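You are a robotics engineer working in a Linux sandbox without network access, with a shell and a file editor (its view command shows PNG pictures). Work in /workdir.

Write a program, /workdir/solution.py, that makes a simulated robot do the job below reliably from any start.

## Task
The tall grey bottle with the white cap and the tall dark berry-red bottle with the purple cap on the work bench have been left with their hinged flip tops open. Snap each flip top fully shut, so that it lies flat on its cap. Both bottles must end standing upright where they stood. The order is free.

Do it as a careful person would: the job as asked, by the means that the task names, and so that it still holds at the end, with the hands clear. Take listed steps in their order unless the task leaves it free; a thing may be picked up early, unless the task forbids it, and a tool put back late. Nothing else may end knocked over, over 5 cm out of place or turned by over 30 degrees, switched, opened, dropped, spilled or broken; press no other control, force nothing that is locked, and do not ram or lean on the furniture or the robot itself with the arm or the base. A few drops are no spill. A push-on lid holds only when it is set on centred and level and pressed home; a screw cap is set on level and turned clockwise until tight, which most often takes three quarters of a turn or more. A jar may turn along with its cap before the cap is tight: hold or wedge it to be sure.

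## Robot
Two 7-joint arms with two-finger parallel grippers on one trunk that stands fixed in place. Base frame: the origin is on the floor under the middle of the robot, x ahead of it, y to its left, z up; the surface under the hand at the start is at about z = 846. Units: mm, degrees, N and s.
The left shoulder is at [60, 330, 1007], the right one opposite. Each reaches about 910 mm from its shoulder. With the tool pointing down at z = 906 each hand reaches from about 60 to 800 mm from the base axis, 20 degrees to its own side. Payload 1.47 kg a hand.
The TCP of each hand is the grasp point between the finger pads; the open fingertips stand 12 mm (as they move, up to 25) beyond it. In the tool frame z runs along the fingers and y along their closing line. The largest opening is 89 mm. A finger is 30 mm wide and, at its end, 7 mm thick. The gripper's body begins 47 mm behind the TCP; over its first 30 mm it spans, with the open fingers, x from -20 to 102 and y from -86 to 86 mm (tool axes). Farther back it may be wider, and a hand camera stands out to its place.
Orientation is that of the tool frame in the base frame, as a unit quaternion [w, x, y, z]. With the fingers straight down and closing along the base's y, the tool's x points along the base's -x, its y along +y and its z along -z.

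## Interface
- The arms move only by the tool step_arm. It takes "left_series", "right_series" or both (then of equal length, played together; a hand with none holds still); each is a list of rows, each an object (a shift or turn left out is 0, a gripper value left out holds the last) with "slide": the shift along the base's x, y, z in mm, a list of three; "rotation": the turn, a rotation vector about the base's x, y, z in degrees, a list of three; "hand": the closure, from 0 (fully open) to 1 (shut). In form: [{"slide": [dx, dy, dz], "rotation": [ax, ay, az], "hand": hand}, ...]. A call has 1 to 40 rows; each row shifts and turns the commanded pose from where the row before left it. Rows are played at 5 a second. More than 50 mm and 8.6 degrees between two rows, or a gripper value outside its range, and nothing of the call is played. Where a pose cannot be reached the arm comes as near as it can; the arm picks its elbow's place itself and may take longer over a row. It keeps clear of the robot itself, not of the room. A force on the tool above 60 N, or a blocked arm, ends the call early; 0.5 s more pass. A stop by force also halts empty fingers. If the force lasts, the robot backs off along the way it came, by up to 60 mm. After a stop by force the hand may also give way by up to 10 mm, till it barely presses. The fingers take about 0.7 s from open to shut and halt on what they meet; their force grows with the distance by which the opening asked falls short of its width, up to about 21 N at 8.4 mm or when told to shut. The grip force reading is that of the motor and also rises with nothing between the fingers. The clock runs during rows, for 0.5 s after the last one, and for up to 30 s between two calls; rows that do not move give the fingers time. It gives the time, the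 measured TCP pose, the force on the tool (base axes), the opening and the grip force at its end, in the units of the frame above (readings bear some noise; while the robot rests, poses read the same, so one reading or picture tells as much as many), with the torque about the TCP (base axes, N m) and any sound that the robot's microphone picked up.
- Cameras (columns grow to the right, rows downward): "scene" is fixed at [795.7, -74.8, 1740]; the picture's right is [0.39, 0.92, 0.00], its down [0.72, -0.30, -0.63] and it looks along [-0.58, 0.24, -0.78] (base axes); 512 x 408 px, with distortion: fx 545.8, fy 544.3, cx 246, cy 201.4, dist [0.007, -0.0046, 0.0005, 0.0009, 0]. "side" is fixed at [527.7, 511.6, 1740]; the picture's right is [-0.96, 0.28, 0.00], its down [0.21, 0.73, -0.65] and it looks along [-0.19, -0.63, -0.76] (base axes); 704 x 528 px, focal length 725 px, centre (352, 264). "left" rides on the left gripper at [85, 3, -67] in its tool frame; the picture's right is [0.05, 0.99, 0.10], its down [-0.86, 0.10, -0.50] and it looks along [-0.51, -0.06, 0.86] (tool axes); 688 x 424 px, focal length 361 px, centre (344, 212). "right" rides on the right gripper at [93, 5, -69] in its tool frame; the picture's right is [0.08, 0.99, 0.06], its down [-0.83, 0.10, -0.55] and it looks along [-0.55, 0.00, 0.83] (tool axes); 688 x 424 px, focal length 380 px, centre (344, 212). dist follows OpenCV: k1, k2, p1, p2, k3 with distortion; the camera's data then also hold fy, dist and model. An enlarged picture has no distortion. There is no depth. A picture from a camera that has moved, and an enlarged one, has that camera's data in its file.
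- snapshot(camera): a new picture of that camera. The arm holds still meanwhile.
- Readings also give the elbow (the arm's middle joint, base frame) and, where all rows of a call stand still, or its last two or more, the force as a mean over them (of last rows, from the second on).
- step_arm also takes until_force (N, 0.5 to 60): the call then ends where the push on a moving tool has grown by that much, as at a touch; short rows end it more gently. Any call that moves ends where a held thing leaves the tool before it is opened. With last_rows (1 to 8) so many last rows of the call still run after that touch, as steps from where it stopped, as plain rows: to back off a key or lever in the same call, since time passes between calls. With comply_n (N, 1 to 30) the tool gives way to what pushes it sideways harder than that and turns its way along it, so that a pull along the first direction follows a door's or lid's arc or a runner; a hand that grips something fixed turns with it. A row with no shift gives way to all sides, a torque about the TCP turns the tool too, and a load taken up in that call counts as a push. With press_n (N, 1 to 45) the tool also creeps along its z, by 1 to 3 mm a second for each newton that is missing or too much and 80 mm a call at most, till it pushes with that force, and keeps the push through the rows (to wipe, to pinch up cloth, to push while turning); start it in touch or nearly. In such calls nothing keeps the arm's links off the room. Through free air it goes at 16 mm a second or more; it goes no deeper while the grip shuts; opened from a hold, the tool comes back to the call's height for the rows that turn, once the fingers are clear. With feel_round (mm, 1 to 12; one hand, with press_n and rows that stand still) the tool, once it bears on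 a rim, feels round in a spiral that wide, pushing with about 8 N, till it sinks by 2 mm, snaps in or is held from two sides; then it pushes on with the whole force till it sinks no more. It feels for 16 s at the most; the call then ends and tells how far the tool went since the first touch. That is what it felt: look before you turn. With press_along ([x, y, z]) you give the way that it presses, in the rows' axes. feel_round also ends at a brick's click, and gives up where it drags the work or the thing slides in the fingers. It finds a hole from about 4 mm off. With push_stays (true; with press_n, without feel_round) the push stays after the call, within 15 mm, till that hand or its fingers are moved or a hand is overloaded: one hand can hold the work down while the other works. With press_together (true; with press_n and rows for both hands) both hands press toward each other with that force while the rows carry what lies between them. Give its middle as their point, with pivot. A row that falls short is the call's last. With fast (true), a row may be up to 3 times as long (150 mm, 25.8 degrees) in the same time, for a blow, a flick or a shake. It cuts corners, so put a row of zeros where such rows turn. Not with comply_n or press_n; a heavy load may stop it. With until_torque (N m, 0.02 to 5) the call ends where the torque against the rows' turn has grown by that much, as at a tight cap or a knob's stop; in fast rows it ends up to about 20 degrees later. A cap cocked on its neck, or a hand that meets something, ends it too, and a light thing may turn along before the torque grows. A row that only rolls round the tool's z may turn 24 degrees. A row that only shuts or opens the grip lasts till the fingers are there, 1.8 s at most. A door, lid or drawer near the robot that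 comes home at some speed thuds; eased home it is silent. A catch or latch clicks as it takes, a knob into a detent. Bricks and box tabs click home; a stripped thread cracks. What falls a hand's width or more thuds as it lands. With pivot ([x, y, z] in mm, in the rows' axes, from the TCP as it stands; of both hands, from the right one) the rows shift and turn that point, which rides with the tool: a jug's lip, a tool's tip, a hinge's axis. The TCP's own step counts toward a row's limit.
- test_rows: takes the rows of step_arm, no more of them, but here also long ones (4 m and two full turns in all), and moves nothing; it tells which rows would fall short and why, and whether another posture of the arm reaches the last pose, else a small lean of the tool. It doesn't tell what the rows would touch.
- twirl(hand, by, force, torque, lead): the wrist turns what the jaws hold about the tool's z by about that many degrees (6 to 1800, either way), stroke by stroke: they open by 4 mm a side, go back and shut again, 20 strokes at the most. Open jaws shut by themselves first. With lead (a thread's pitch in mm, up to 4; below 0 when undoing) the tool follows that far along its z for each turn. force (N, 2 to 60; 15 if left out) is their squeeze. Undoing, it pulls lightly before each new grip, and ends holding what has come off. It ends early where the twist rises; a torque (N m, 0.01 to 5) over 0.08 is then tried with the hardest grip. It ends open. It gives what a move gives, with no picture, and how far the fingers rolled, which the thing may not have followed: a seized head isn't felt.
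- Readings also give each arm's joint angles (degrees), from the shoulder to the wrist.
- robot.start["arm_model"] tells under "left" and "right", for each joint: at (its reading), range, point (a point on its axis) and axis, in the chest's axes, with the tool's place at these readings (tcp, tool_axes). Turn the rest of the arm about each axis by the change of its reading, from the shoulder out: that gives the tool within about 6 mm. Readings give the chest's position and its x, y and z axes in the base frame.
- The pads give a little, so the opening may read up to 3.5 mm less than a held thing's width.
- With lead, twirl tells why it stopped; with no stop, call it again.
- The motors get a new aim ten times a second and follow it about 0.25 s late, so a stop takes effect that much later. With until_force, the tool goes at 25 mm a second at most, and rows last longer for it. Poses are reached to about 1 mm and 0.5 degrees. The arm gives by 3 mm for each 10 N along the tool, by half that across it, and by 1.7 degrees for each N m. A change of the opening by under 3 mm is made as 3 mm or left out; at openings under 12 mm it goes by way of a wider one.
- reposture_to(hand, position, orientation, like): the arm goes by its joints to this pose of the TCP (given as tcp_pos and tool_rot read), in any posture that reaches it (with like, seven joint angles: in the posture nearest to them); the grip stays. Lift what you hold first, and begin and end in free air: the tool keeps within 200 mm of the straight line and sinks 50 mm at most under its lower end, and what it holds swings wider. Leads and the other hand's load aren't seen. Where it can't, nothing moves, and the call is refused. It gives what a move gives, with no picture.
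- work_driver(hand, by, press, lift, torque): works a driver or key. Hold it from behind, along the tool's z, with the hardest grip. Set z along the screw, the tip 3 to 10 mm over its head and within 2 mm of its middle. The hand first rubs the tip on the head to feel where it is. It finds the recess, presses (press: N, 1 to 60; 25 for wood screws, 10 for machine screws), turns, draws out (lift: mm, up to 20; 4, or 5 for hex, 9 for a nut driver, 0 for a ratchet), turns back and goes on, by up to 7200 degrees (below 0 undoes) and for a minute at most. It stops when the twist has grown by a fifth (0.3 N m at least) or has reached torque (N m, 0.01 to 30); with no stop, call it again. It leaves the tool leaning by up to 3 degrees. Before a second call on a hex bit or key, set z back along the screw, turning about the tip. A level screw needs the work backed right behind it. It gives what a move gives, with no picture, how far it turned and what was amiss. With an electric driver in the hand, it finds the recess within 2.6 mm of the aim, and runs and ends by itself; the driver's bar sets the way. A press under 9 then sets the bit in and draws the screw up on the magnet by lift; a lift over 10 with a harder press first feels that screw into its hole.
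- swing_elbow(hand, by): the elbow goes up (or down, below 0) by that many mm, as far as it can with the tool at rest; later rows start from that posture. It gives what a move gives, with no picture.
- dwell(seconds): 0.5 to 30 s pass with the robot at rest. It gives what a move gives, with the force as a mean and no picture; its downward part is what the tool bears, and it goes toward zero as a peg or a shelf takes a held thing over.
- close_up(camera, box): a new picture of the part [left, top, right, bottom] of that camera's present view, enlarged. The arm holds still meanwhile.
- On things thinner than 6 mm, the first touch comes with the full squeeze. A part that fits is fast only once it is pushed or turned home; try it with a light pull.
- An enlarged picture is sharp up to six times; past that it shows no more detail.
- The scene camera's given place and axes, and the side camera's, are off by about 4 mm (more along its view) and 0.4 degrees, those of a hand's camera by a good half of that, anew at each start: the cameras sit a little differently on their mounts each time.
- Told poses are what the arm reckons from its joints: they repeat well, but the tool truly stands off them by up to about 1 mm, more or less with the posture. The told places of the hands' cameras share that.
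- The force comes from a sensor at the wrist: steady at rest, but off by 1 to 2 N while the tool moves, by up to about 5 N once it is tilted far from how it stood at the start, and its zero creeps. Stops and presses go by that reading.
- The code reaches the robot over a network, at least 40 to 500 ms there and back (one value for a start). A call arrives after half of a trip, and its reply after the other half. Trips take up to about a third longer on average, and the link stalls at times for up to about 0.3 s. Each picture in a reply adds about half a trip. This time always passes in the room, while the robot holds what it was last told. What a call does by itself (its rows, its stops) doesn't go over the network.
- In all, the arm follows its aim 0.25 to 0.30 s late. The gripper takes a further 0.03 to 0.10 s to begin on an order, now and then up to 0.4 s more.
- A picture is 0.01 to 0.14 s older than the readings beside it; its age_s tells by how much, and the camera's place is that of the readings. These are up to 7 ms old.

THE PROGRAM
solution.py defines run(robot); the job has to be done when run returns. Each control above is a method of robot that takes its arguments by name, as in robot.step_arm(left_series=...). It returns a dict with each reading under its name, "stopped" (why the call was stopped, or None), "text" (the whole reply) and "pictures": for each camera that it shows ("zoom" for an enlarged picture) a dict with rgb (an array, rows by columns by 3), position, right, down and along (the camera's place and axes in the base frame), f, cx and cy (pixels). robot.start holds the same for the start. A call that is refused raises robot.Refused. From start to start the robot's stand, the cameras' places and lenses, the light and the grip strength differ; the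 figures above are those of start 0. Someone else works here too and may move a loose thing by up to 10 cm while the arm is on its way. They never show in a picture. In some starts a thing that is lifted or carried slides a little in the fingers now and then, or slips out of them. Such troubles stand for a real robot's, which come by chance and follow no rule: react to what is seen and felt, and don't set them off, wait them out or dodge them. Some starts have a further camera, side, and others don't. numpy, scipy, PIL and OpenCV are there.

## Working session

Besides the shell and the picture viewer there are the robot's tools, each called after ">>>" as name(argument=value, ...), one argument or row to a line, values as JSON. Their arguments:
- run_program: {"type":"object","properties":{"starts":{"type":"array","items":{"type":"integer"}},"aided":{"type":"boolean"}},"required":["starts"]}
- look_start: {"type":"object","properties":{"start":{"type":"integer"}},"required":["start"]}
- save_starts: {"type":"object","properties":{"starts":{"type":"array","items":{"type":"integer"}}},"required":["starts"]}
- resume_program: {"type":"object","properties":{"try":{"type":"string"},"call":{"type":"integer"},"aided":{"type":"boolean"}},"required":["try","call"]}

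Start 0 reads:
time: 0.0
left_tcp_pos: [311.9, 236.2, 1278.3]
left_tool_rot: [0.0, 0.0, 1.0, 0.0]
left_force: [0.0, 0.0, 0.0]
left_wrist_torque: [0.0, 0.0, 0.0]
left_grip_width: 88.8
left_grasp_force: 0.0
left_joint angles: [67.4, -29.0, -24.4, 85.6, -13.4, 120.5, -141.2]
left_elbow: [41.2, 431.0, 1286.2]
right_tcp_pos: [387.3, -60.1, 1218.0]
right_tool_rot: [0.0, 0.001, 1.0, 0.0]
right_force: [0.0, 0.0, 0.0]
right_wrist_torque: [0.0, 0.0, 0.0]
right_grip_width: 88.8
right_grasp_force: 0.0
right_joint angles: [35.8, -3.0, 3.6, 78.2, 0.2, 104.8, -140.6]
right_elbow: [88.0, -306.0, 1301.8]
chest position: [0.1, -0.0, 1007.0]
chest axes: [[1.0, 0.0, 0.0], [0.0, 1.0, 0.0], [0.0, 0.0, 1.0]]
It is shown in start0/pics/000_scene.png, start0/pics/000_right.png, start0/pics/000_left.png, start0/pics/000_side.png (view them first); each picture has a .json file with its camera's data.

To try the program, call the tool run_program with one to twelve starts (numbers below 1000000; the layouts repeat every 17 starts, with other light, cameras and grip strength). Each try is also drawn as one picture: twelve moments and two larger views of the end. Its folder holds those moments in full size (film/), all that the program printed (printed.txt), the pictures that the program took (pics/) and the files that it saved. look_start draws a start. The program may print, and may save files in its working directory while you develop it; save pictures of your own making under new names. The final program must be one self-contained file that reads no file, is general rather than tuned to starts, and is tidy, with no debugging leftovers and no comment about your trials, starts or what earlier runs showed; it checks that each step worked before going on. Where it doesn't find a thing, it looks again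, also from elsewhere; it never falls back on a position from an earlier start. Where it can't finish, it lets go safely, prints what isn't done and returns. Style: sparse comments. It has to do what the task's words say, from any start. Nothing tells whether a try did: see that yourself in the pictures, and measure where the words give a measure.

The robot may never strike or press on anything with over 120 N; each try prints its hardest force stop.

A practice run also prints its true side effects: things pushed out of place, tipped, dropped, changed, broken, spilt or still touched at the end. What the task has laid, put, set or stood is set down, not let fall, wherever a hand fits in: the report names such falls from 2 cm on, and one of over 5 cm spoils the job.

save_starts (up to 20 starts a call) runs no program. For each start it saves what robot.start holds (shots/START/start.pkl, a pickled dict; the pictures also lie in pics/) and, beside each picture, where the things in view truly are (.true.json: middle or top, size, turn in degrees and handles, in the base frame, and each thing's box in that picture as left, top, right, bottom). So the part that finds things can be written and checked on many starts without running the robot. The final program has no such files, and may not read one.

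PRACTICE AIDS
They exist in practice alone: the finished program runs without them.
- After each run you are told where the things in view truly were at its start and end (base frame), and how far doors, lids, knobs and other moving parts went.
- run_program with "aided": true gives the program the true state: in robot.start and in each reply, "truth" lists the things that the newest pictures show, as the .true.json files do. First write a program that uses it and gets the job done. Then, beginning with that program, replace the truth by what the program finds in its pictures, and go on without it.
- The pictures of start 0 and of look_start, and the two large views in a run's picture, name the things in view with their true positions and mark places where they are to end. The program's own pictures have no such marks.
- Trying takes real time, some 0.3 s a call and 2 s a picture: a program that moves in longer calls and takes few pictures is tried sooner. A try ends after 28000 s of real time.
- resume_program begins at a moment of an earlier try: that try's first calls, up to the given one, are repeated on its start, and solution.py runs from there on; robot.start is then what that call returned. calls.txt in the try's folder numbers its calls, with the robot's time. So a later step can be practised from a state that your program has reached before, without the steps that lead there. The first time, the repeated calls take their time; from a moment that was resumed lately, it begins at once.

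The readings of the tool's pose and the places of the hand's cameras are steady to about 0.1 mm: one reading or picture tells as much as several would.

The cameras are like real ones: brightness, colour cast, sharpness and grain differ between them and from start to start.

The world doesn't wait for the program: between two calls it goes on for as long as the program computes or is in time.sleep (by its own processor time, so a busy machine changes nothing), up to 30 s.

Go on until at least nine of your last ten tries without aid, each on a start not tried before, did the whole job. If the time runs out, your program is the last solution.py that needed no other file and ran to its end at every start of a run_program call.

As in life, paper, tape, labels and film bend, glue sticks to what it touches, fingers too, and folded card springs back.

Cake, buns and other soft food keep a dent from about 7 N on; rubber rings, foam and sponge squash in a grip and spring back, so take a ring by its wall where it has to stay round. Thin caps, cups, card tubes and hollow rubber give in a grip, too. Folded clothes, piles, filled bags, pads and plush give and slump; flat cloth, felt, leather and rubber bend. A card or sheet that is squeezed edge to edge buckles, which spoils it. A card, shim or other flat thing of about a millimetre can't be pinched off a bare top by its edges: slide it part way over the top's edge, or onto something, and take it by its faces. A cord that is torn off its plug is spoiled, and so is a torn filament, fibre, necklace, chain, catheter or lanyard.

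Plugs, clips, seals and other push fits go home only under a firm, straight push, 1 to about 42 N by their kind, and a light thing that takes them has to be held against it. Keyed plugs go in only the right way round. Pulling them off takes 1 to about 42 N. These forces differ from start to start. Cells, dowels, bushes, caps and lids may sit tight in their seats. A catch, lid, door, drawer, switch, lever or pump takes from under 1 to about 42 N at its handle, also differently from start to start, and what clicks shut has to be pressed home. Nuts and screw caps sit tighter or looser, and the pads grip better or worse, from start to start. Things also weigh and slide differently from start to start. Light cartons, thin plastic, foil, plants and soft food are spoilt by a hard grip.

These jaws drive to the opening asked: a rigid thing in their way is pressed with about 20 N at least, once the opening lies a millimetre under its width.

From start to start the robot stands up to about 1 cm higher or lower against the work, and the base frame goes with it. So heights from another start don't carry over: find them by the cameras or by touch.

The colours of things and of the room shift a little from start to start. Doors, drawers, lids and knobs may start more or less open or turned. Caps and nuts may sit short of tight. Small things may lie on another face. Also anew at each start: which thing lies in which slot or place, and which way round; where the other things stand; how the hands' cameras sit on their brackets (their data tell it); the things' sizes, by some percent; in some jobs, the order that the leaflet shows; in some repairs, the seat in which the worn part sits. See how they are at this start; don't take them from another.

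```bash
cd /workdir; ls -laR . | head -50; cat start0/pics/*.json
```

```text
.:
total 16
drwxr-xr-x  4 agent agent 4096 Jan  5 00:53 .
drwxr-xr-x 22 root  root  4096 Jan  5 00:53 ..
drwxr-xr-x  2 agent agent 4096 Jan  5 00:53 pics
drwxr-xr-x  3 agent agent 4096 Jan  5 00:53 start0

./pics:
total 8
drwxr-xr-x 2 agent agent 4096 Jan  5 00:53 .
drwxr-xr-x 4 agent agent 4096 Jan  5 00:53 ..

./start0:
total 12
drwxr-xr-x 3 agent agent 4096 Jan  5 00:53 .
drwxr-xr-x 4 agent agent 4096 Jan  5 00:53 ..
drwxr-xr-x 2 agent agent 4096 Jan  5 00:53 pics

./start0/pics:
total 1676
drwxr-xr-x 2 agent agent   4096 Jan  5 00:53 .
drwxr-xr-x 3 agent agent   4096 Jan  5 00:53 ..
-rw-r--r-- 1 agent agent    198 Jan  1  1970 000_left.json
-rw-r--r-- 1 agent agent 389388 Jan  1  1970 000_left.png
-rw-r--r-- 1 agent agent    196 Jan  1  1970 000_right.json
-rw-r--r-- 1 agent agent 416508 Jan  1  1970 000_right.png
-rw-r--r-- 1 agent agent    269 Jan  1  1970 000_scene.json
-rw-r--r-- 1 agent agent 317473 Jan  1  1970 000_scene.png
-rw-r--r-- 1 agent agent    194 Jan  1  1970 000_side.json
-rw-r--r-- 1 agent agent 560754 Jan  1  1970 000_side.png
{"position": [226.8, 239.8, 1345.8], "right": [-0.0542, 0.9935, -0.1002], "down": [0.8581, 0.0977, 0.5042], "along": [0.5107, -0.0586, -0.8578], "f": 360.7, "cx": 344.0, "cy": 212.0, "age_s": 0.036}{"position": [295.0, -55.0, 1287.9], "right": [-0.083, 0.995, -0.0558], "down": [0.8303, 0.1001, 0.5483], "along": [0.5511, -0.0008, -0.8345], "f": 379.7, "cx": 344.0, "cy": 212.0, "age_s": 0.029}{"position": [795.7, -74.8, 1740.0], "right": [0.3896, 0.921, 0.0], "down": [0.7166, -0.3032, -0.6282], "along": [-0.5785, 0.2448, -0.7781], "f": 545.8, "cx": 246.0, "cy": 201.4, "fy": 544.3, "dist": [0.007, -0.0046, 0.0005, 0.0009, 0], "model": "radial", "age_s":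 0.1}{"position": [527.7, 511.6, 1740.0], "right": [-0.9591, 0.283, 0.0], "down": [0.214, 0.7253, -0.6543], "along": [-0.1852, -0.6275, -0.7562], "f": 725.3, "cx": 352.0, "cy": 264.0, "age_s": 0.075}
```

View /workdir/start0/pics/000_scene.png

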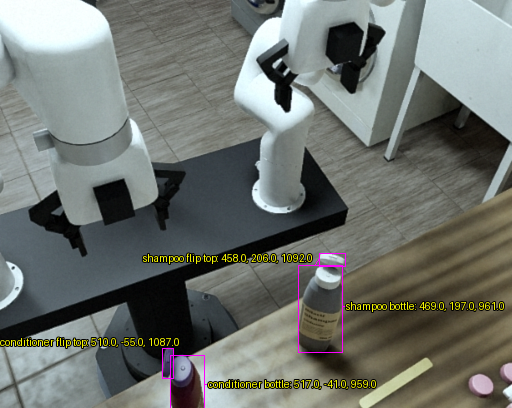

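View /workdir/start0/pics/000_right.png

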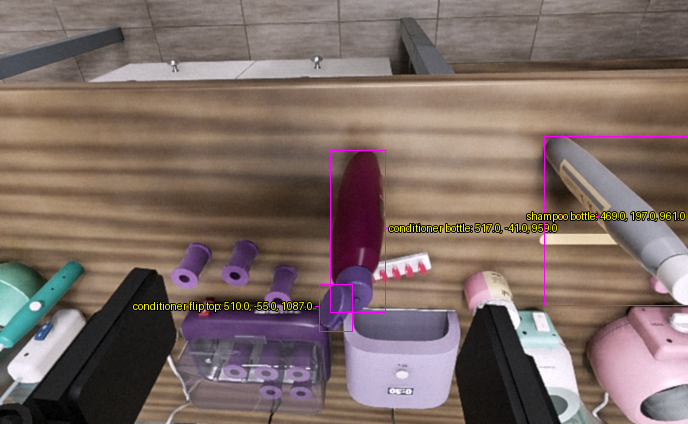

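View /workdir/start0/pics/000_left.png

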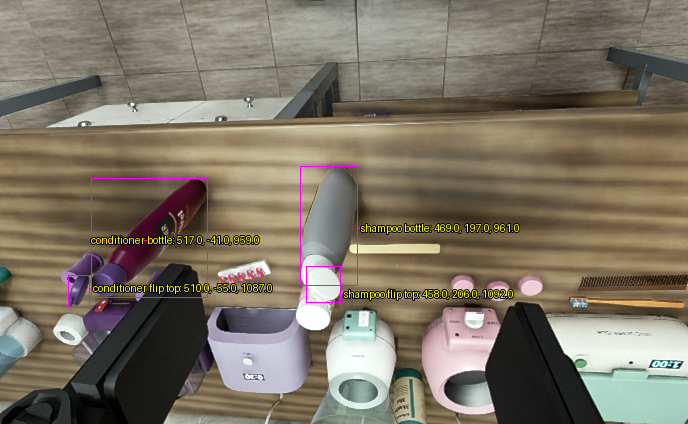

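View /workdir/start0/pics/000_side.png

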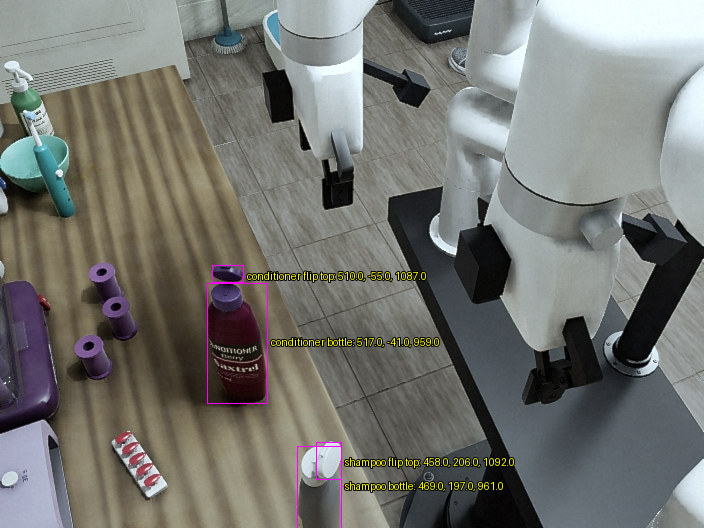

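>>> save_starts(
  starts=[0,1,2,3,4,5,6,7,8,9,10,11,12,13,14,15,16,17,18,19],
)

```text
shots/0: start.pkl, pics/000_scene.true.json, pics/000_right.true.json, pics/000_left.true.json, pics/000_side.true.json
shots/1: start.pkl, pics/000_scene.true.json, pics/000_right.true.json, pics/000_left.true.json, pics/000_side.true.json
shots/2: start.pkl, pics/000_scene.true.json, pics/000_right.true.json, pics/000_left.true.json, pics/000_side.true.json
shots/3: start.pkl, pics/000_scene.true.json, pics/000_right.true.json, pics/000_left.true.json, pics/000_side.true.json
shots/4: start.pkl, pics/000_scene.true.json, pics/000_right.true.json, pics/000_left.true.json, pics/000_side.true.json
shots/5: start.pkl, pics/000_scene.true.json, pics/000_right.true.json, pics/000_left.true.json, pics/000_side.true.json
shots/6: start.pkl, pics/000_scene.true.json, pics/000_right.true.json, pics/000_left.true.json, pics/000_side.true.json
shots/7: start.pkl, pics/000_scene.true.json, pics/000_right.true.json, pics/000_left.true.json, pics/000_side.true.json
shots/8: start.pkl, pics/000_scene.true.json, pics/000_right.true.json, pics/000_left.true.json, pics/000_side.true.json
shots/9: start.pkl, pics/000_scene.true.json, pics/000_right.true.json, pics/000_left.true.json, pics/000_side.true.json
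shots/10: start.pkl, pics/000_scene.true.json, pics/000_right.true.json, pics/000_left.true.json, pics/000_side.true.json
shots/11: start.pkl, pics/000_scene.true.json, pics/000_right.true.json, pics/000_left.true.json, pics/000_side.true.json
shots/12: start.pkl, pics/000_scene.true.json, pics/000_right.true.json, pics/000_left.true.json, pics/000_side.true.json
shots/13: start.pkl, pics/000_scene.true.json, pics/000_right.true.json, pics/000_left.true.json, pics/000_side.true.json
shots/14: start.pkl, pics/000_scene.true.json, pics/000_right.true.json, pics/000_left.true.json, pics/000_side.true.json
shots/15: start.pkl, pics/000_scene.true.json, pics/000_right.true.json, pics/000_left.true.json, pics/000_side.true.json
shots/16: start.pkl, pics/000_scene.true.json, pics/000_right.true.json, pics/000_left.true.json, pics/000_side.true.json
shots/17: start.pkl, pics/000_scene.true.json, pics/000_right.true.json, pics/000_left.true.json, pics/000_side.true.json
shots/18: start.pkl, pics/000_scene.true.json, pics/000_right.true.json, pics/000_left.true.json, pics/000_side.true.json
shots/19: start.pkl, pics/000_scene.true.json, pics/000_right.true.json, pics/000_left.true.json, pics/000_side.true.json
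```

```bash
cd /workdir; ls -R shots/0; cat shots/0/pics/000_left.true.json; echo; python3 -c "
import pickle
d=pickle.load(open('shots/0/start.pkl','rb'))
for k,v in d.items():
    if k=='pictures':
        for c,p in v.items(): print(c,{a:(b if a!='rgb' else (b.shape,b.dtype)) for a,b in p.items()})
    else: print(k,repr(v))
"; nproc; free -g; python3 -V; pip list 2>/dev/null
```

```text
shots/0:
pics
start.pkl

shots/0/pics:
000_left.json
000_left.png
000_left.true.json
000_right.json
000_right.png
000_right.true.json
000_scene.json
000_scene.png
000_scene.true.json
000_side.json
000_side.png
000_side.true.json
{"time_s": 0.0, "things": [{"name": "shampoo flip top", "centre": [458.0, 206.0, 1092.0], "handles": [[462.0, 203.0, 1108.0]], "moves": "turns", "axis": [-0.65, -0.76, 0.0], "pivot": [458.0, 207.0, 1077.0], "now": 70.1, "shut_open": [0.0, 150.0], "box": [306, 266, 340, 302]}, {"name": "conditioner flip top", "centre": [510.0, -55.0, 1087.0], "handles": [[512.0, -52.0, 1103.0]], "moves": "turns", "axis": [0.9, -0.43, 0.0], "pivot": [511.0, -55.0, 1072.0], "now": 75.3, "shut_open": [0.0, 150.0], "box": [68, 275, 89, 307]}, {"name": "conditioner bottle", "centre": [517.0, -41.0, 959.0], "size": [66.0, 41.0, 225.0], "yaw": 155.0, "tilt": 0, "foot_top_z": [846.0, 1071.0], "box": [91, 178, 207, 297]}, {"name": "shampoo bottle", "centre": [469.0, 197.0, 961.0], "size": [60.0, 37.0, 230.0], "yaw": 49.0, "tilt": 0, "foot_top_z": [846.0, 1076.0], "box": [300, 166, 357, 285]}]}
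stopped None
text 'time: 0.0\nleft_tcp_pos: [311.9, 236.2, 1278.3]\nleft_tool_rot: [0.0, 0.0, 1.0, 0.0]\nleft_force: [0.0, 0.0, 0.0]\nleft_wrist_torque: [0.0, 0.0, 0.0]\nleft_grip_width: 88.8\nleft_grasp_force: 0.0\nleft_joint angles: [67.4, -29.0, -24.4, 85.6, -13.4, 120.5, -141.2]\nleft_elbow: [41.2, 431.0, 1286.2]\nright_tcp_pos: [387.3, -60.1, 1218.0]\nright_tool_rot: [0.0, 0.001, 1.0, 0.0]\nright_force: [0.0, 0.0, 0.0]\nright_wrist_torque: [0.0, 0.0, 0.0]\nright_grip_width: 88.8\nright_grasp_force: 0.0\nright_joint angles: [35.8, -3.0, 3.6, 78.2, 0.2, 104.8, -140.6]\nright_elbow: [88.0, -306.0, 1301.8]\nchest position: [0.1, -0.0, 1007.0]\nchest axes: [[1.0, 0.0, 0.0], [0.0, 1.0, 0.0], [0.0, 0.0, 1.0]]'
time 0.0
left_tcp_pos [311.9, 236.2, 1278.3]
left_tool_rot [0.0, 0.0, 1.0, 0.0]
left_force [0.0, 0.0, 0.0]
left_wrist_torque [0.0, 0.0, 0.0]
left_grip_width 88.8
left_grasp_force 0.0
left_joint angles [67.4, -29.0, -24.4, 85.6, -13.4, 120.5, -141.2]
left_elbow [41.2, 431.0, 1286.2]
right_tcp_pos [387.3, -60.1, 1218.0]
right_tool_rot [0.0, 0.001, 1.0, 0.0]
right_force [0.0, 0.0, 0.0]
right_wrist_torque [0.0, 0.0, 0.0]
right_grip_width 88.8
right_grasp_force 0.0
right_joint angles [35.8, -3.0, 3.6, 78.2, 0.2, 104.8, -140.6]
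right_elbow [88.0, -306.0, 1301.8]
chest position [0.1, -0.0, 1007.0]
chest axes [[1.0, 0.0, 0.0], [0.0, 1.0, 0.0], [0.0, 0.0, 1.0]]
scene {'position': array([ 795.7,  -74.8, 1740. ]), 'right': array([0.3896, 0.921 , 0.    ]), 'down': array([ 0.7166, -0.3032, -0.6282]), 'along': array([-0.5785,  0.2448, -0.7781]), 'f': 545.8, 'cx': 246.0, 'cy': 201.4, 'fy': 544.3, 'dist': array([ 0.007 , -0.0046,  0.0005,  0.0009,  0.    ]), 'model': 'radial', 'age_s': 0.1, 'rgb': ((408, 512, 3), dtype('uint8'))}
right {'position': array([ 295. ,  -55. , 1287.9]), 'right': array([-0.083 ,  0.995 , -0.0558]), 'down': array([0.8303, 0.1001, 0.5483]), 'along': array([ 5.511e-01, -8.000e-04, -8.345e-01]), 'f': 379.7, 'cx': 344.0, 'cy': 212.0, 'age_s': 0.029, 'rgb': ((424, 688, 3), dtype('uint8'))}
left {'position': array([ 226.8,  239.8, 1345.8]), 'right': array([-0.0542,  0.9935, -0.1002]), 'down': array([0.8581, 0.0977, 0.5042]), 'along': array([ 0.5107, -0.0586, -0.8578]), 'f': 360.7, 'cx': 344.0, 'cy': 212.0, 'age_s': 0.036, 'rgb': ((424, 688, 3), dtype('uint8'))}
side {'position': array([ 527.7,  511.6, 1740. ]), 'right': array([-0.9591,  0.283 ,  0.    ]), 'down': array([ 0.214 ,  0.7253, -0.6543]), 'along': array([-0.1852, -0.6275, -0.7562]), 'f': 725.3, 'cx': 352.0, 'cy': 264.0, 'age_s': 0.075, 'rgb': ((528, 704, 3), dtype('uint8'))}
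arm_model {'left': {'at': [67.39, -29.0, -24.38, 85.63, -13.42, 120.51, -141.17], 'range': [[-175.0, 175.0], [-116.0, 118.0], [-175.0, 175.0], [-3.0, 181.0], [-175.0, 175.0], [-95.0, 178.0], [-175.0, 175.0]], 'point': [[60.0, 330.0, 0.0], [60.0, 330.0, 0.0], [5.4, 461.1, 256.3], [41.5, 430.8, 279.5], [252.9, 283.6, 518.1], [252.9, 283.6, 518.1], [312.0, 236.0, 421.0]], 'axis': [[0.0, 0.0, -1.0], [0.9231, 0.3845, 0.0], [0.1864, -0.4475, -0.8747], [0.7019, 0.6835, -0.2001], [-0.6712, 0.5408, -0.5069], [0.6275, 0.7787, 0.0], [0.0007, -0.0006, 1.0]], 'slides': [False, False, False, False, False, False, False], 'tcp': [311.9, 236.0, 271.2], 'tool_axes': [[-1.0, 0.0005, 0.0007], [0.0005, 1.0, 0.0006], [-0.0007, 0.0006, -1.0]]}, 'right': {'at': [35.75, -3.02, 3.55, 78.21, 0.19, 104.84, -140.57], 'range': [[-175.0, 175.0], [-116.0, 118.0], [-175.0, 175.0], [-3.0, 181.0], [-175.0, 175.0], [-95.0, 178.0], [-175.0, 175.0]], 'point': [[60.0, -330.0, 0.0], [60.0, -330.0, 0.0], [47.5, -339.0, 292.6], [88.0, -305.8, 295.4], [328.6, -108.2, 457.8], [328.6, -108.2, 457.8], [387.3, -60.1, 360.8]], 'axis': [[0.0, 0.0, 1.0], [-0.5843, 0.8116, 0.0], [-0.0428, -0.0308, 0.9986], [-0.6333, 0.7739, -0.0033], [0.7477, 0.613, 0.2555], [-0.634, 0.7733, 0.0], [-0.0004, -0.0003, -1.0]], 'slides': [False, False, False, False, False, False, False], 'tcp': [387.3, -60.1, 211.0], 'tool_axes': [[-1.0, 0.0015, 0.0004], [0.0015, 1.0, -0.0003], [-0.0004, -0.0003, -1.0]]}}
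2
               total        used        free      shared  buff/cache   available
Mem:               3           0           3           0           0           3
Swap:              0           0           0
Python 3.13.15
```

```bash
cd /workdir; python3 -c "
import json,glob,pickle
for s in range(20):
    T={}
    for c in ['scene','right','left','side']:
        d=json.load(open(f'shots/{s}/pics/000_{c}.true.json'))
        if s==0 and c=='scene': print(d)
    d=pickle.load(open(f'shots/{s}/start.pkl','rb'))
    print(s,d['left_tcp_pos'],d['left_tool_rot'],d['right_tcp_pos'],d['right_tool_rot'],d['chest position'],list(d['pictures']), d['pictures']['scene']['position'])
"
```

```text
{'time_s': 0.0, 'things': [{'name': 'shampoo flip top', 'centre': [458.0, 206.0, 1092.0], 'handles': [[462.0, 203.0, 1108.0]], 'moves': 'turns', 'axis': [-0.65, -0.76, 0.0], 'pivot': [458.0, 207.0, 1077.0], 'now': 70.1, 'shut_open': [0.0, 150.0], 'box': [319, 253, 345, 266]}, {'name': 'conditioner flip top', 'centre': [510.0, -55.0, 1087.0], 'handles': [[512.0, -52.0, 1103.0]], 'moves': 'turns', 'axis': [0.9, -0.43, 0.0], 'pivot': [511.0, -55.0, 1072.0], 'now': 75.3, 'shut_open': [0.0, 150.0], 'box': [162, 348, 173, 378]}, {'name': 'conditioner bottle', 'centre': [517.0, -41.0, 959.0], 'size': [66.0, 41.0, 225.0], 'yaw': 155.0, 'tilt': 0, 'foot_top_z': [846.0, 1071.0], 'box': [170, 355, 204, 415]}, {'name': 'shampoo bottle', 'centre': [469.0, 197.0, 961.0], 'size': [60.0, 37.0, 230.0], 'yaw': 49.0, 'tilt': 0, 'foot_top_z': [846.0, 1076.0], 'box': [298, 265, 342, 352]}]}
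0 [311.9, 236.2, 1278.3] [0.0, 0.0, 1.0, 0.0] [387.3, -60.1, 1218.0] [0.0, 0.001, 1.0, 0.0] [0.1, -0.0, 1007.0] ['scene', 'right', 'left', 'side'] [ 795.7  -74.8 1740. ]
1 [280.7, 154.5, 1292.6] [0.0, 0.001, 1.0, 0.001] [364.6, -143.2, 1215.5] [0.0, 0.0, 1.0, 0.0] [0.0, -0.3, 1007.1] ['scene', 'right', 'left', 'side'] [ 821.6 -248.3 1707. ]
2 [304.0, 101.5, 1295.6] [0.0, 0.0, 1.0, 0.0] [300.0, -112.6, 1276.6] [0.0, 0.0, 1.0, 0.0] [-0.1, 0.1, 1007.1] ['scene', 'right', 'left', 'side'] [ 675.7  472.  1659.1]
3 [369.5, 584.0, 1229.7] [-0.003, 0.003, 1.0, 0.001] [299.3, -113.8, 1256.3] [0.0, 0.0, 1.0, 0.0] [0.1, 0.0, 1007.0] ['scene', 'right', 'left', 'side'] [ 792.4  786.3 1792.6]
4 [297.4, 118.0, 1291.5] [0.0, 0.001, 1.0, -0.001] [365.7, -140.6, 1229.8] [0.0, 0.0, 1.0, 0.0] [0.0, -0.0, 1006.9] ['scene', 'right', 'left', 'side'] [ 783.6  452.4 1582.7]
5 [318.5, 635.7, 1216.4] [0.0, 0.0, 1.0, 0.0] [305.2, -96.7, 1247.3] [0.001, 0.0, 1.0, 0.0] [-0.0, -0.1, 1006.9] ['scene', 'right', 'left', 'side'] [ 696.4  937.8 1665.3]
6 [292.0, 131.9, 1313.7] [0.0, 0.0, 1.0, 0.0] [363.5, -145.6, 1230.2] [0.0, 0.0, 1.0, 0.0] [0.1, 0.1, 1007.2] ['scene', 'right', 'left', 'side'] [ 791.8  347.6 1635.8]
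7 [355.9, 163.6, 1214.0] [0.0, 0.0, 1.0, 0.0] [356.3, -162.2, 1243.2] [0.0, 0.0, 1.0, 0.0] [-0.1, -0.1, 1007.0] ['scene', 'right', 'left', 'side'] [ 819.6  131.5 1724. ]
8 [331.9, 207.2, 1220.6] [0.0, 0.001, 1.0, 0.0] [382.3, -85.3, 1220.6] [0.0, 0.0, 1.0, 0.0] [0.2, -0.0, 1007.3] ['scene', 'right', 'left', 'side'] [ 666.8 -252.3 1780.4]
9 [257.7, 547.3, 1249.2] [0.0, 0.0, 1.0, 0.0] [300.7, -112.4, 1263.8] [0.002, 0.0, 1.0, 0.001] [0.0, -0.1, 1006.9] ['scene', 'right', 'left', 'side'] [ 679.4 -399.5 1705.3]
10 [309.4, 82.8, 1294.0] [0.0, 0.0, 1.0, 0.0] [364.2, -144.2, 1228.5] [0.0, 0.0, 1.0, 0.0] [0.1, -0.1, 1007.0] ['scene', 'right', 'left', 'side'] [ 540.5  487.2 1653.5]
11 [347.8, 178.4, 1226.3] [-0.001, 0.002, 1.0, 0.001] [300.9, -110.1, 1304.8] [0.0, 0.0, 1.0, 0.0] [0.2, -0.0, 1006.9] ['scene', 'right', 'left', 'side'] [ 670.4 -352.7 1728.1]
12 [355.2, 165.5, 1265.6] [0.0, 0.0, 1.0, 0.0] [312.2, -71.0, 1265.3] [0.0, -0.001, 1.0, 0.0] [-0.0, -0.1, 1007.1] ['scene', 'right', 'left', 'side'] [ 840.3 -354.3 1599.8]
13 [284.2, 519.8, 1262.4] [0.0, 0.0, 1.0, 0.0] [279.4, -156.8, 1306.0] [0.002, 0.0, 1.0, 0.001] [-0.0, -0.1, 1007.0] ['scene', 'right', 'left', 'side'] [ 800.9  -48.9 1916.1]
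14 [334.8, 203.5, 1250.3] [0.0, -0.001, 1.0, 0.0] [366.7, -137.5, 1223.6] [-0.001, 0.0, 1.0, 0.0] [0.0, 0.0, 1006.7] ['scene', 'right', 'left', 'side'] [ 649.   447.1 1711.9]
15 [277.1, 527.9, 1255.3] [0.0, 0.0, 1.0, 0.0] [299.7, -113.2, 1280.1] [0.0, 0.0, 1.0, 0.0] [-0.1, -0.0, 1007.0] ['scene', 'right', 'left', 'side'] [ 738.8  753.8 1739.1]
16 [361.4, 150.8, 1251.7] [0.0, 0.0, 1.0, 0.0] [304.5, -101.8, 1258.6] [0.001, 0.001, 1.0, 0.0] [-0.1, 0.0, 1006.8] ['scene', 'right', 'left', 'side'] [ 746.6 -813.6 1737.5]
17 [277.7, 161.2, 1310.4] [0.0, 0.001, 1.0, 0.002] [304.1, -100.7, 1264.5] [0.001, 0.0, 1.0, 0.001] [0.1, -0.1, 1007.0] ['scene', 'right', 'left', 'side'] [ 653.2 -448.2 1570.5]
18 [260.3, 545.0, 1298.3] [0.0, 0.0, 1.0, 0.0] [363.4, -147.0, 1252.2] [0.001, 0.001, 1.0, 0.0] [0.2, -0.1, 1007.0] ['scene', 'right', 'left', 'side'] [ 777.8 -137.4 1883. ]
19 [294.5, 126.0, 1311.0] [0.0, 0.0, 1.0, 0.0] [356.2, -162.9, 1258.0] [0.0, 0.001, 1.0, 0.0] [0.2, 0.0, 1007.2] ['scene', 'right', 'left', 'side'] [ 684.3  355.1 1753.6]
```

```bash
cd /workdir; mkdir -p dev; cat > dev/common.py <<'E'
import json,glob,pickle,os
import numpy as np
def truth(s):
    T={}
    for f in glob.glob(f'/workdir/shots/{s}/pics/*.true.json'):
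        for t in json.load(open(f))['things']: T[t['name']]=t
    return T
def start(s): return pickle.load(open(f'/workdir/shots/{s}/start.pkl','rb'))
E
python3 -c "
import sys; sys.path.insert(0,'dev')
from common import *
for s in range(20):
    T=truth(s)
    for n in ['shampoo','conditioner']:
        b=T.get(n+' bottle'); f=T.get(n+' flip top')
        if not b or not f: print(s,n,b,f); continue
        p=np.array(f['pivot']);c=np.array(b['centre'])
        h=p-c
        print(s,n[:4],b['centre'],b['size'],b['yaw'],b['foot_top_z'],'hinge dir %.0f r %.1f'%(np.degrees(np.arctan2(h[1],h[0])),np.hypot(*h[:2])),'pz',p[2],'ang',f['now'],f['shut_open'],'L %.1f'%np.linalg.norm(np.array(f['handles'][0])-p), [k for k in T if 'shampoo' not in k and 'conditioner' not in k])
"
python3 -c "
from PIL import Image
for g in range(4):
    im=Image.new('RGB',(4*480,5*330))
    for i in range(5):
        s=g*5+i
        for j,c in enumerate(['scene','side','right','left']):
            p=Image.open(f'shots/{s}/pics/000_{c}.png'); p.thumbnail((480,330)); im.paste(p,(j*480,i*330))
    im.save(f'dev/m{g}.png')
"; python3 -c "import cv2,scipy,numpy;print(cv2.__version__,scipy.__version__,numpy.__version__)"
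```

```text
0 sham [469.0, 197.0, 961.0] [60.0, 37.0, 230.0] 49.0 [846.0, 1076.0] hinge dir 138 r 14.9 pz 1077.0 ang 70.1 [0.0, 150.0] L 31.5 []
0 cond [517.0, -41.0, 959.0] [66.0, 41.0, 225.0] 155.0 [846.0, 1071.0] hinge dir -113 r 15.2 pz 1072.0 ang 75.3 [0.0, 150.0] L 31.2 []
1 sham [527.0, 150.0, 959.0] [60.0, 37.0, 230.0] 108.0 [844.0, 1074.0] hinge dir -163 r 13.6 pz 1074.0 ang 69.6 [0.0, 150.0] L 31.4 []
1 cond [539.0, -72.0, 956.0] [66.0, 41.0, 225.0] 37.0 [844.0, 1069.0] hinge dir 124 r 14.4 pz 1069.0 ang 70.9 [0.0, 150.0] L 31.4 []
2 sham [574.0, 126.0, 958.0] [60.0, 37.0, 230.0] 121.0 [843.0, 1073.0] hinge dir -146 r 14.4 pz 1074.0 ang 76.3 [0.0, 150.0] L 31.0 []
2 cond [579.0, -116.0, 956.0] [66.0, 41.0, 225.0] 99.0 [844.0, 1069.0] hinge dir -172 r 14.1 pz 1069.0 ang 65.0 [0.0, 150.0] L 31.1 []
3 shampoo None {'name': 'shampoo flip top', 'centre': [575.0, 74.0, 1103.0], 'handles': [[579.0, 79.0, 1119.0]], 'moves': 'turns', 'axis': [0.83, -0.56, 0.0], 'pivot': [574.0, 73.0, 1088.0], 'now': 65.0, 'shut_open': [0.0, 150.0]}
3 cond [575.0, -160.0, 970.0] [66.0, 41.0, 225.0] 71.0 [858.0, 1083.0] hinge dir 164 r 14.6 pz 1083.0 ang 55.2 [0.0, 150.0] L 32.0 []
4 sham [521.0, 133.0, 973.0] [60.0, 37.0, 230.0] 67.0 [858.0, 1088.0] hinge dir 159 r 13.9 pz 1088.0 ang 56.6 [0.0, 150.0] L 31.3 []
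4 cond [552.0, -99.0, 971.0] [66.0, 41.0, 225.0] 83.0 [858.0, 1083.0] hinge dir 172 r 15.1 pz 1084.0 ang 69.7 [0.0, 150.0] L 30.6 []
5 shampoo None {'name': 'shampoo flip top', 'centre': [518.0, 179.0, 1090.0], 'handles': [[524.0, 181.0, 1105.0]], 'moves': 'turns', 'axis': [0.35, -0.94, 0.0], 'pivot': [516.0, 178.0, 1075.0], 'now': 65.0, 'shut_open': [0.0, 150.0]}
5 cond [550.0, -61.0, 957.0] [66.0, 41.0, 225.0] 144.0 [845.0, 1070.0] hinge dir -127 r 15.0 pz 1070.0 ang 65.0 [0.0, 150.0] L 31.2 []
6 sham [505.0, 123.0, 974.0] [60.0, 37.0, 230.0] 39.0 [859.0, 1089.0] hinge dir 127 r 15.0 pz 1089.0 ang 65.0 [0.0, 150.0] L 31.2 []
6 cond [497.0, -130.0, 971.0] [66.0, 41.0, 225.0] 95.0 [859.0, 1084.0] hinge dir -176 r 14.0 pz 1084.0 ang 65.0 [0.0, 150.0] L 31.1 []
7 sham [529.0, 105.0, 957.0] [60.0, 37.0, 230.0] 84.0 [842.0, 1072.0] hinge dir 176 r 14.0 pz 1073.0 ang 65.0 [0.0, 150.0] L 31.1 []
7 cond [498.0, -132.0, 955.0] [66.0, 41.0, 225.0] 121.0 [842.0, 1067.0] hinge dir -152 r 14.8 pz 1068.0 ang 65.0 [0.0, 150.0] L 31.1 []
8 sham [528.0, 168.0, 964.0] [60.0, 37.0, 230.0] 107.0 [849.0, 1079.0] hinge dir -164 r 14.6 pz 1079.0 ang 59.4 [0.0, 150.0] L 31.8 []
8 cond [567.0, -62.0, 961.0] [66.0, 41.0, 225.0] 133.0 [849.0, 1074.0] hinge dir -141 r 14.2 pz 1074.0 ang 65.0 [0.0, 150.0] L 32.0 []
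9 shampoo None {'name': 'shampoo flip top', 'centre': [563.0, 171.0, 1099.0], 'handles': [[569.0, 171.0, 1114.0]], 'moves': 'turns', 'axis': [0.02, -1.0, 0.0], 'pivot': [561.0, 171.0, 1084.0], 'now': 65.0, 'shut_open': [0.0, 150.0]}
9 cond [554.0, -80.0, 966.0] [66.0, 41.0, 225.0] 124.0 [853.0, 1078.0] hinge dir -146 r 14.4 pz 1079.0 ang 70.2 [0.0, 150.0] L 30.6 []
10 sham [554.0, 83.0, 972.0] [60.0, 37.0, 230.0] 128.0 [857.0, 1087.0] hinge dir -146 r 14.4 pz 1087.0 ang 65.0 [0.0, 150.0] L 31.1 []
10 cond [536.0, -169.0, 969.0] [66.0, 41.0, 225.0] 126.0 [857.0, 1082.0] hinge dir -146 r 14.4 pz 1082.0 ang 72.0 [0.0, 150.0] L 31.4 []
11 sham [502.0, 135.0, 970.0] [60.0, 37.0, 230.0] 96.0 [855.0, 1085.0] hinge dir -176 r 15.0 pz 1085.0 ang 54.2 [0.0, 150.0] L 32.2 []
11 cond [516.0, -116.0, 967.0] [66.0, 41.0, 225.0] 142.0 [855.0, 1080.0] hinge dir -127 r 15.0 pz 1080.0 ang 68.4 [0.0, 150.0] L 31.7 []
12 sham [553.0, 165.0, 968.0] [60.0, 37.0, 230.0] 123.0 [853.0, 1083.0] hinge dir -146 r 14.4 pz 1084.0 ang 61.1 [0.0, 150.0] L 31.9 []
12 cond [576.0, -68.0, 966.0] [66.0, 41.0, 225.0] 152.0 [854.0, 1079.0] hinge dir -118 r 14.8 pz 1079.0 ang 65.0 [0.0, 150.0] L 31.1 []
13 shampoo None {'name': 'shampoo flip top', 'centre': [492.0, 85.0, 1105.0], 'handles': [[496.0, 87.0, 1121.0]], 'moves': 'turns', 'axis': [0.59, -0.81, 0.0], 'pivot': [492.0, 85.0, 1090.0], 'now': 72.7, 'shut_open': [0.0, 150.0]}
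13 cond [509.0, -143.0, 972.0] [66.0, 41.0, 225.0] 81.0 [859.0, 1084.0] hinge dir 172 r 14.1 pz 1085.0 ang 70.7 [0.0, 150.0] L 30.4 []
14 sham [558.0, 147.0, 967.0] [60.0, 37.0, 230.0] 68.0 [852.0, 1082.0] hinge dir 159 r 13.9 pz 1083.0 ang 72.5 [0.0, 150.0] L 31.2 []
14 cond [560.0, -78.0, 965.0] [66.0, 41.0, 225.0] 94.0 [852.0, 1077.0] hinge dir -176 r 14.0 pz 1078.0 ang 57.3 [0.0, 150.0] L 31.4 []
15 shampoo None {'name': 'shampoo flip top', 'centre': [530.0, 116.0, 1100.0], 'handles': [[536.0, 114.0, 1114.0]], 'moves': 'turns', 'axis': [-0.28, -0.96, 0.0], 'pivot': [527.0, 117.0, 1085.0], 'now': 61.8, 'shut_open': [0.0, 150.0], 'box': [0, 378, 5, 396]}
15 cond [530.0, -125.0, 967.0] [66.0, 41.0, 225.0] 114.0 [854.0, 1079.0] hinge dir -155 r 14.3 pz 1080.0 ang 55.3 [0.0, 150.0] L 30.9 []
16 sham [567.0, 178.0, 967.0] [60.0, 37.0, 230.0] 112.0 [852.0, 1082.0] hinge dir -160 r 14.9 pz 1083.0 ang 53.3 [0.0, 150.0] L 31.3 []
16 cond [554.0, -79.0, 965.0] [66.0, 41.0, 225.0] 150.0 [852.0, 1077.0] hinge dir -120 r 13.9 pz 1078.0 ang 65.0 [0.0, 150.0] L 31.1 []
17 sham [469.0, 197.0, 961.0] [60.0, 37.0, 230.0] 49.0 [846.0, 1076.0] hinge dir 138 r 14.9 pz 1077.0 ang 70.1 [0.0, 150.0] L 31.5 []
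17 cond [517.0, -42.0, 959.0] [66.0, 41.0, 225.0] 155.0 [846.0, 1071.0] hinge dir -115 r 14.3 pz 1072.0 ang 75.3 [0.0, 150.0] L 31.2 []
18 shampoo None {'name': 'shampoo flip top', 'centre': [514.0, 146.0, 1089.0], 'handles': [[519.0, 148.0, 1105.0]], 'moves': 'turns', 'axis': [0.3, -0.95, 0.0], 'pivot': [514.0, 146.0, 1074.0], 'now': 69.6, 'shut_open': [0.0, 150.0], 'box': [0, 308, 21, 335]}
18 cond [539.0, -71.0, 956.0] [66.0, 41.0, 225.0] 37.0 [844.0, 1069.0] hinge dir 126 r 13.6 pz 1069.0 ang 70.9 [0.0, 150.0] L 31.4 []
19 shampoo None {'name': 'shampoo flip top', 'centre': [561.0, 118.0, 1089.0], 'handles': [[563.0, 119.0, 1105.0]], 'moves': 'turns', 'axis': [0.52, -0.86, 0.0], 'pivot': [562.0, 118.0, 1074.0], 'now': 76.3, 'shut_open': [0.0, 150.0], 'box': [301, 351, 332, 383]}
19 cond [579.0, -116.0, 956.0] [66.0, 41.0, 225.0] 99.0 [844.0, 1069.0] hinge dir -172 r 14.1 pz 1069.0 ang 65.0 [0.0, 150.0] L 31.1 []
4.12.0 1.16.1 2.3.5
```

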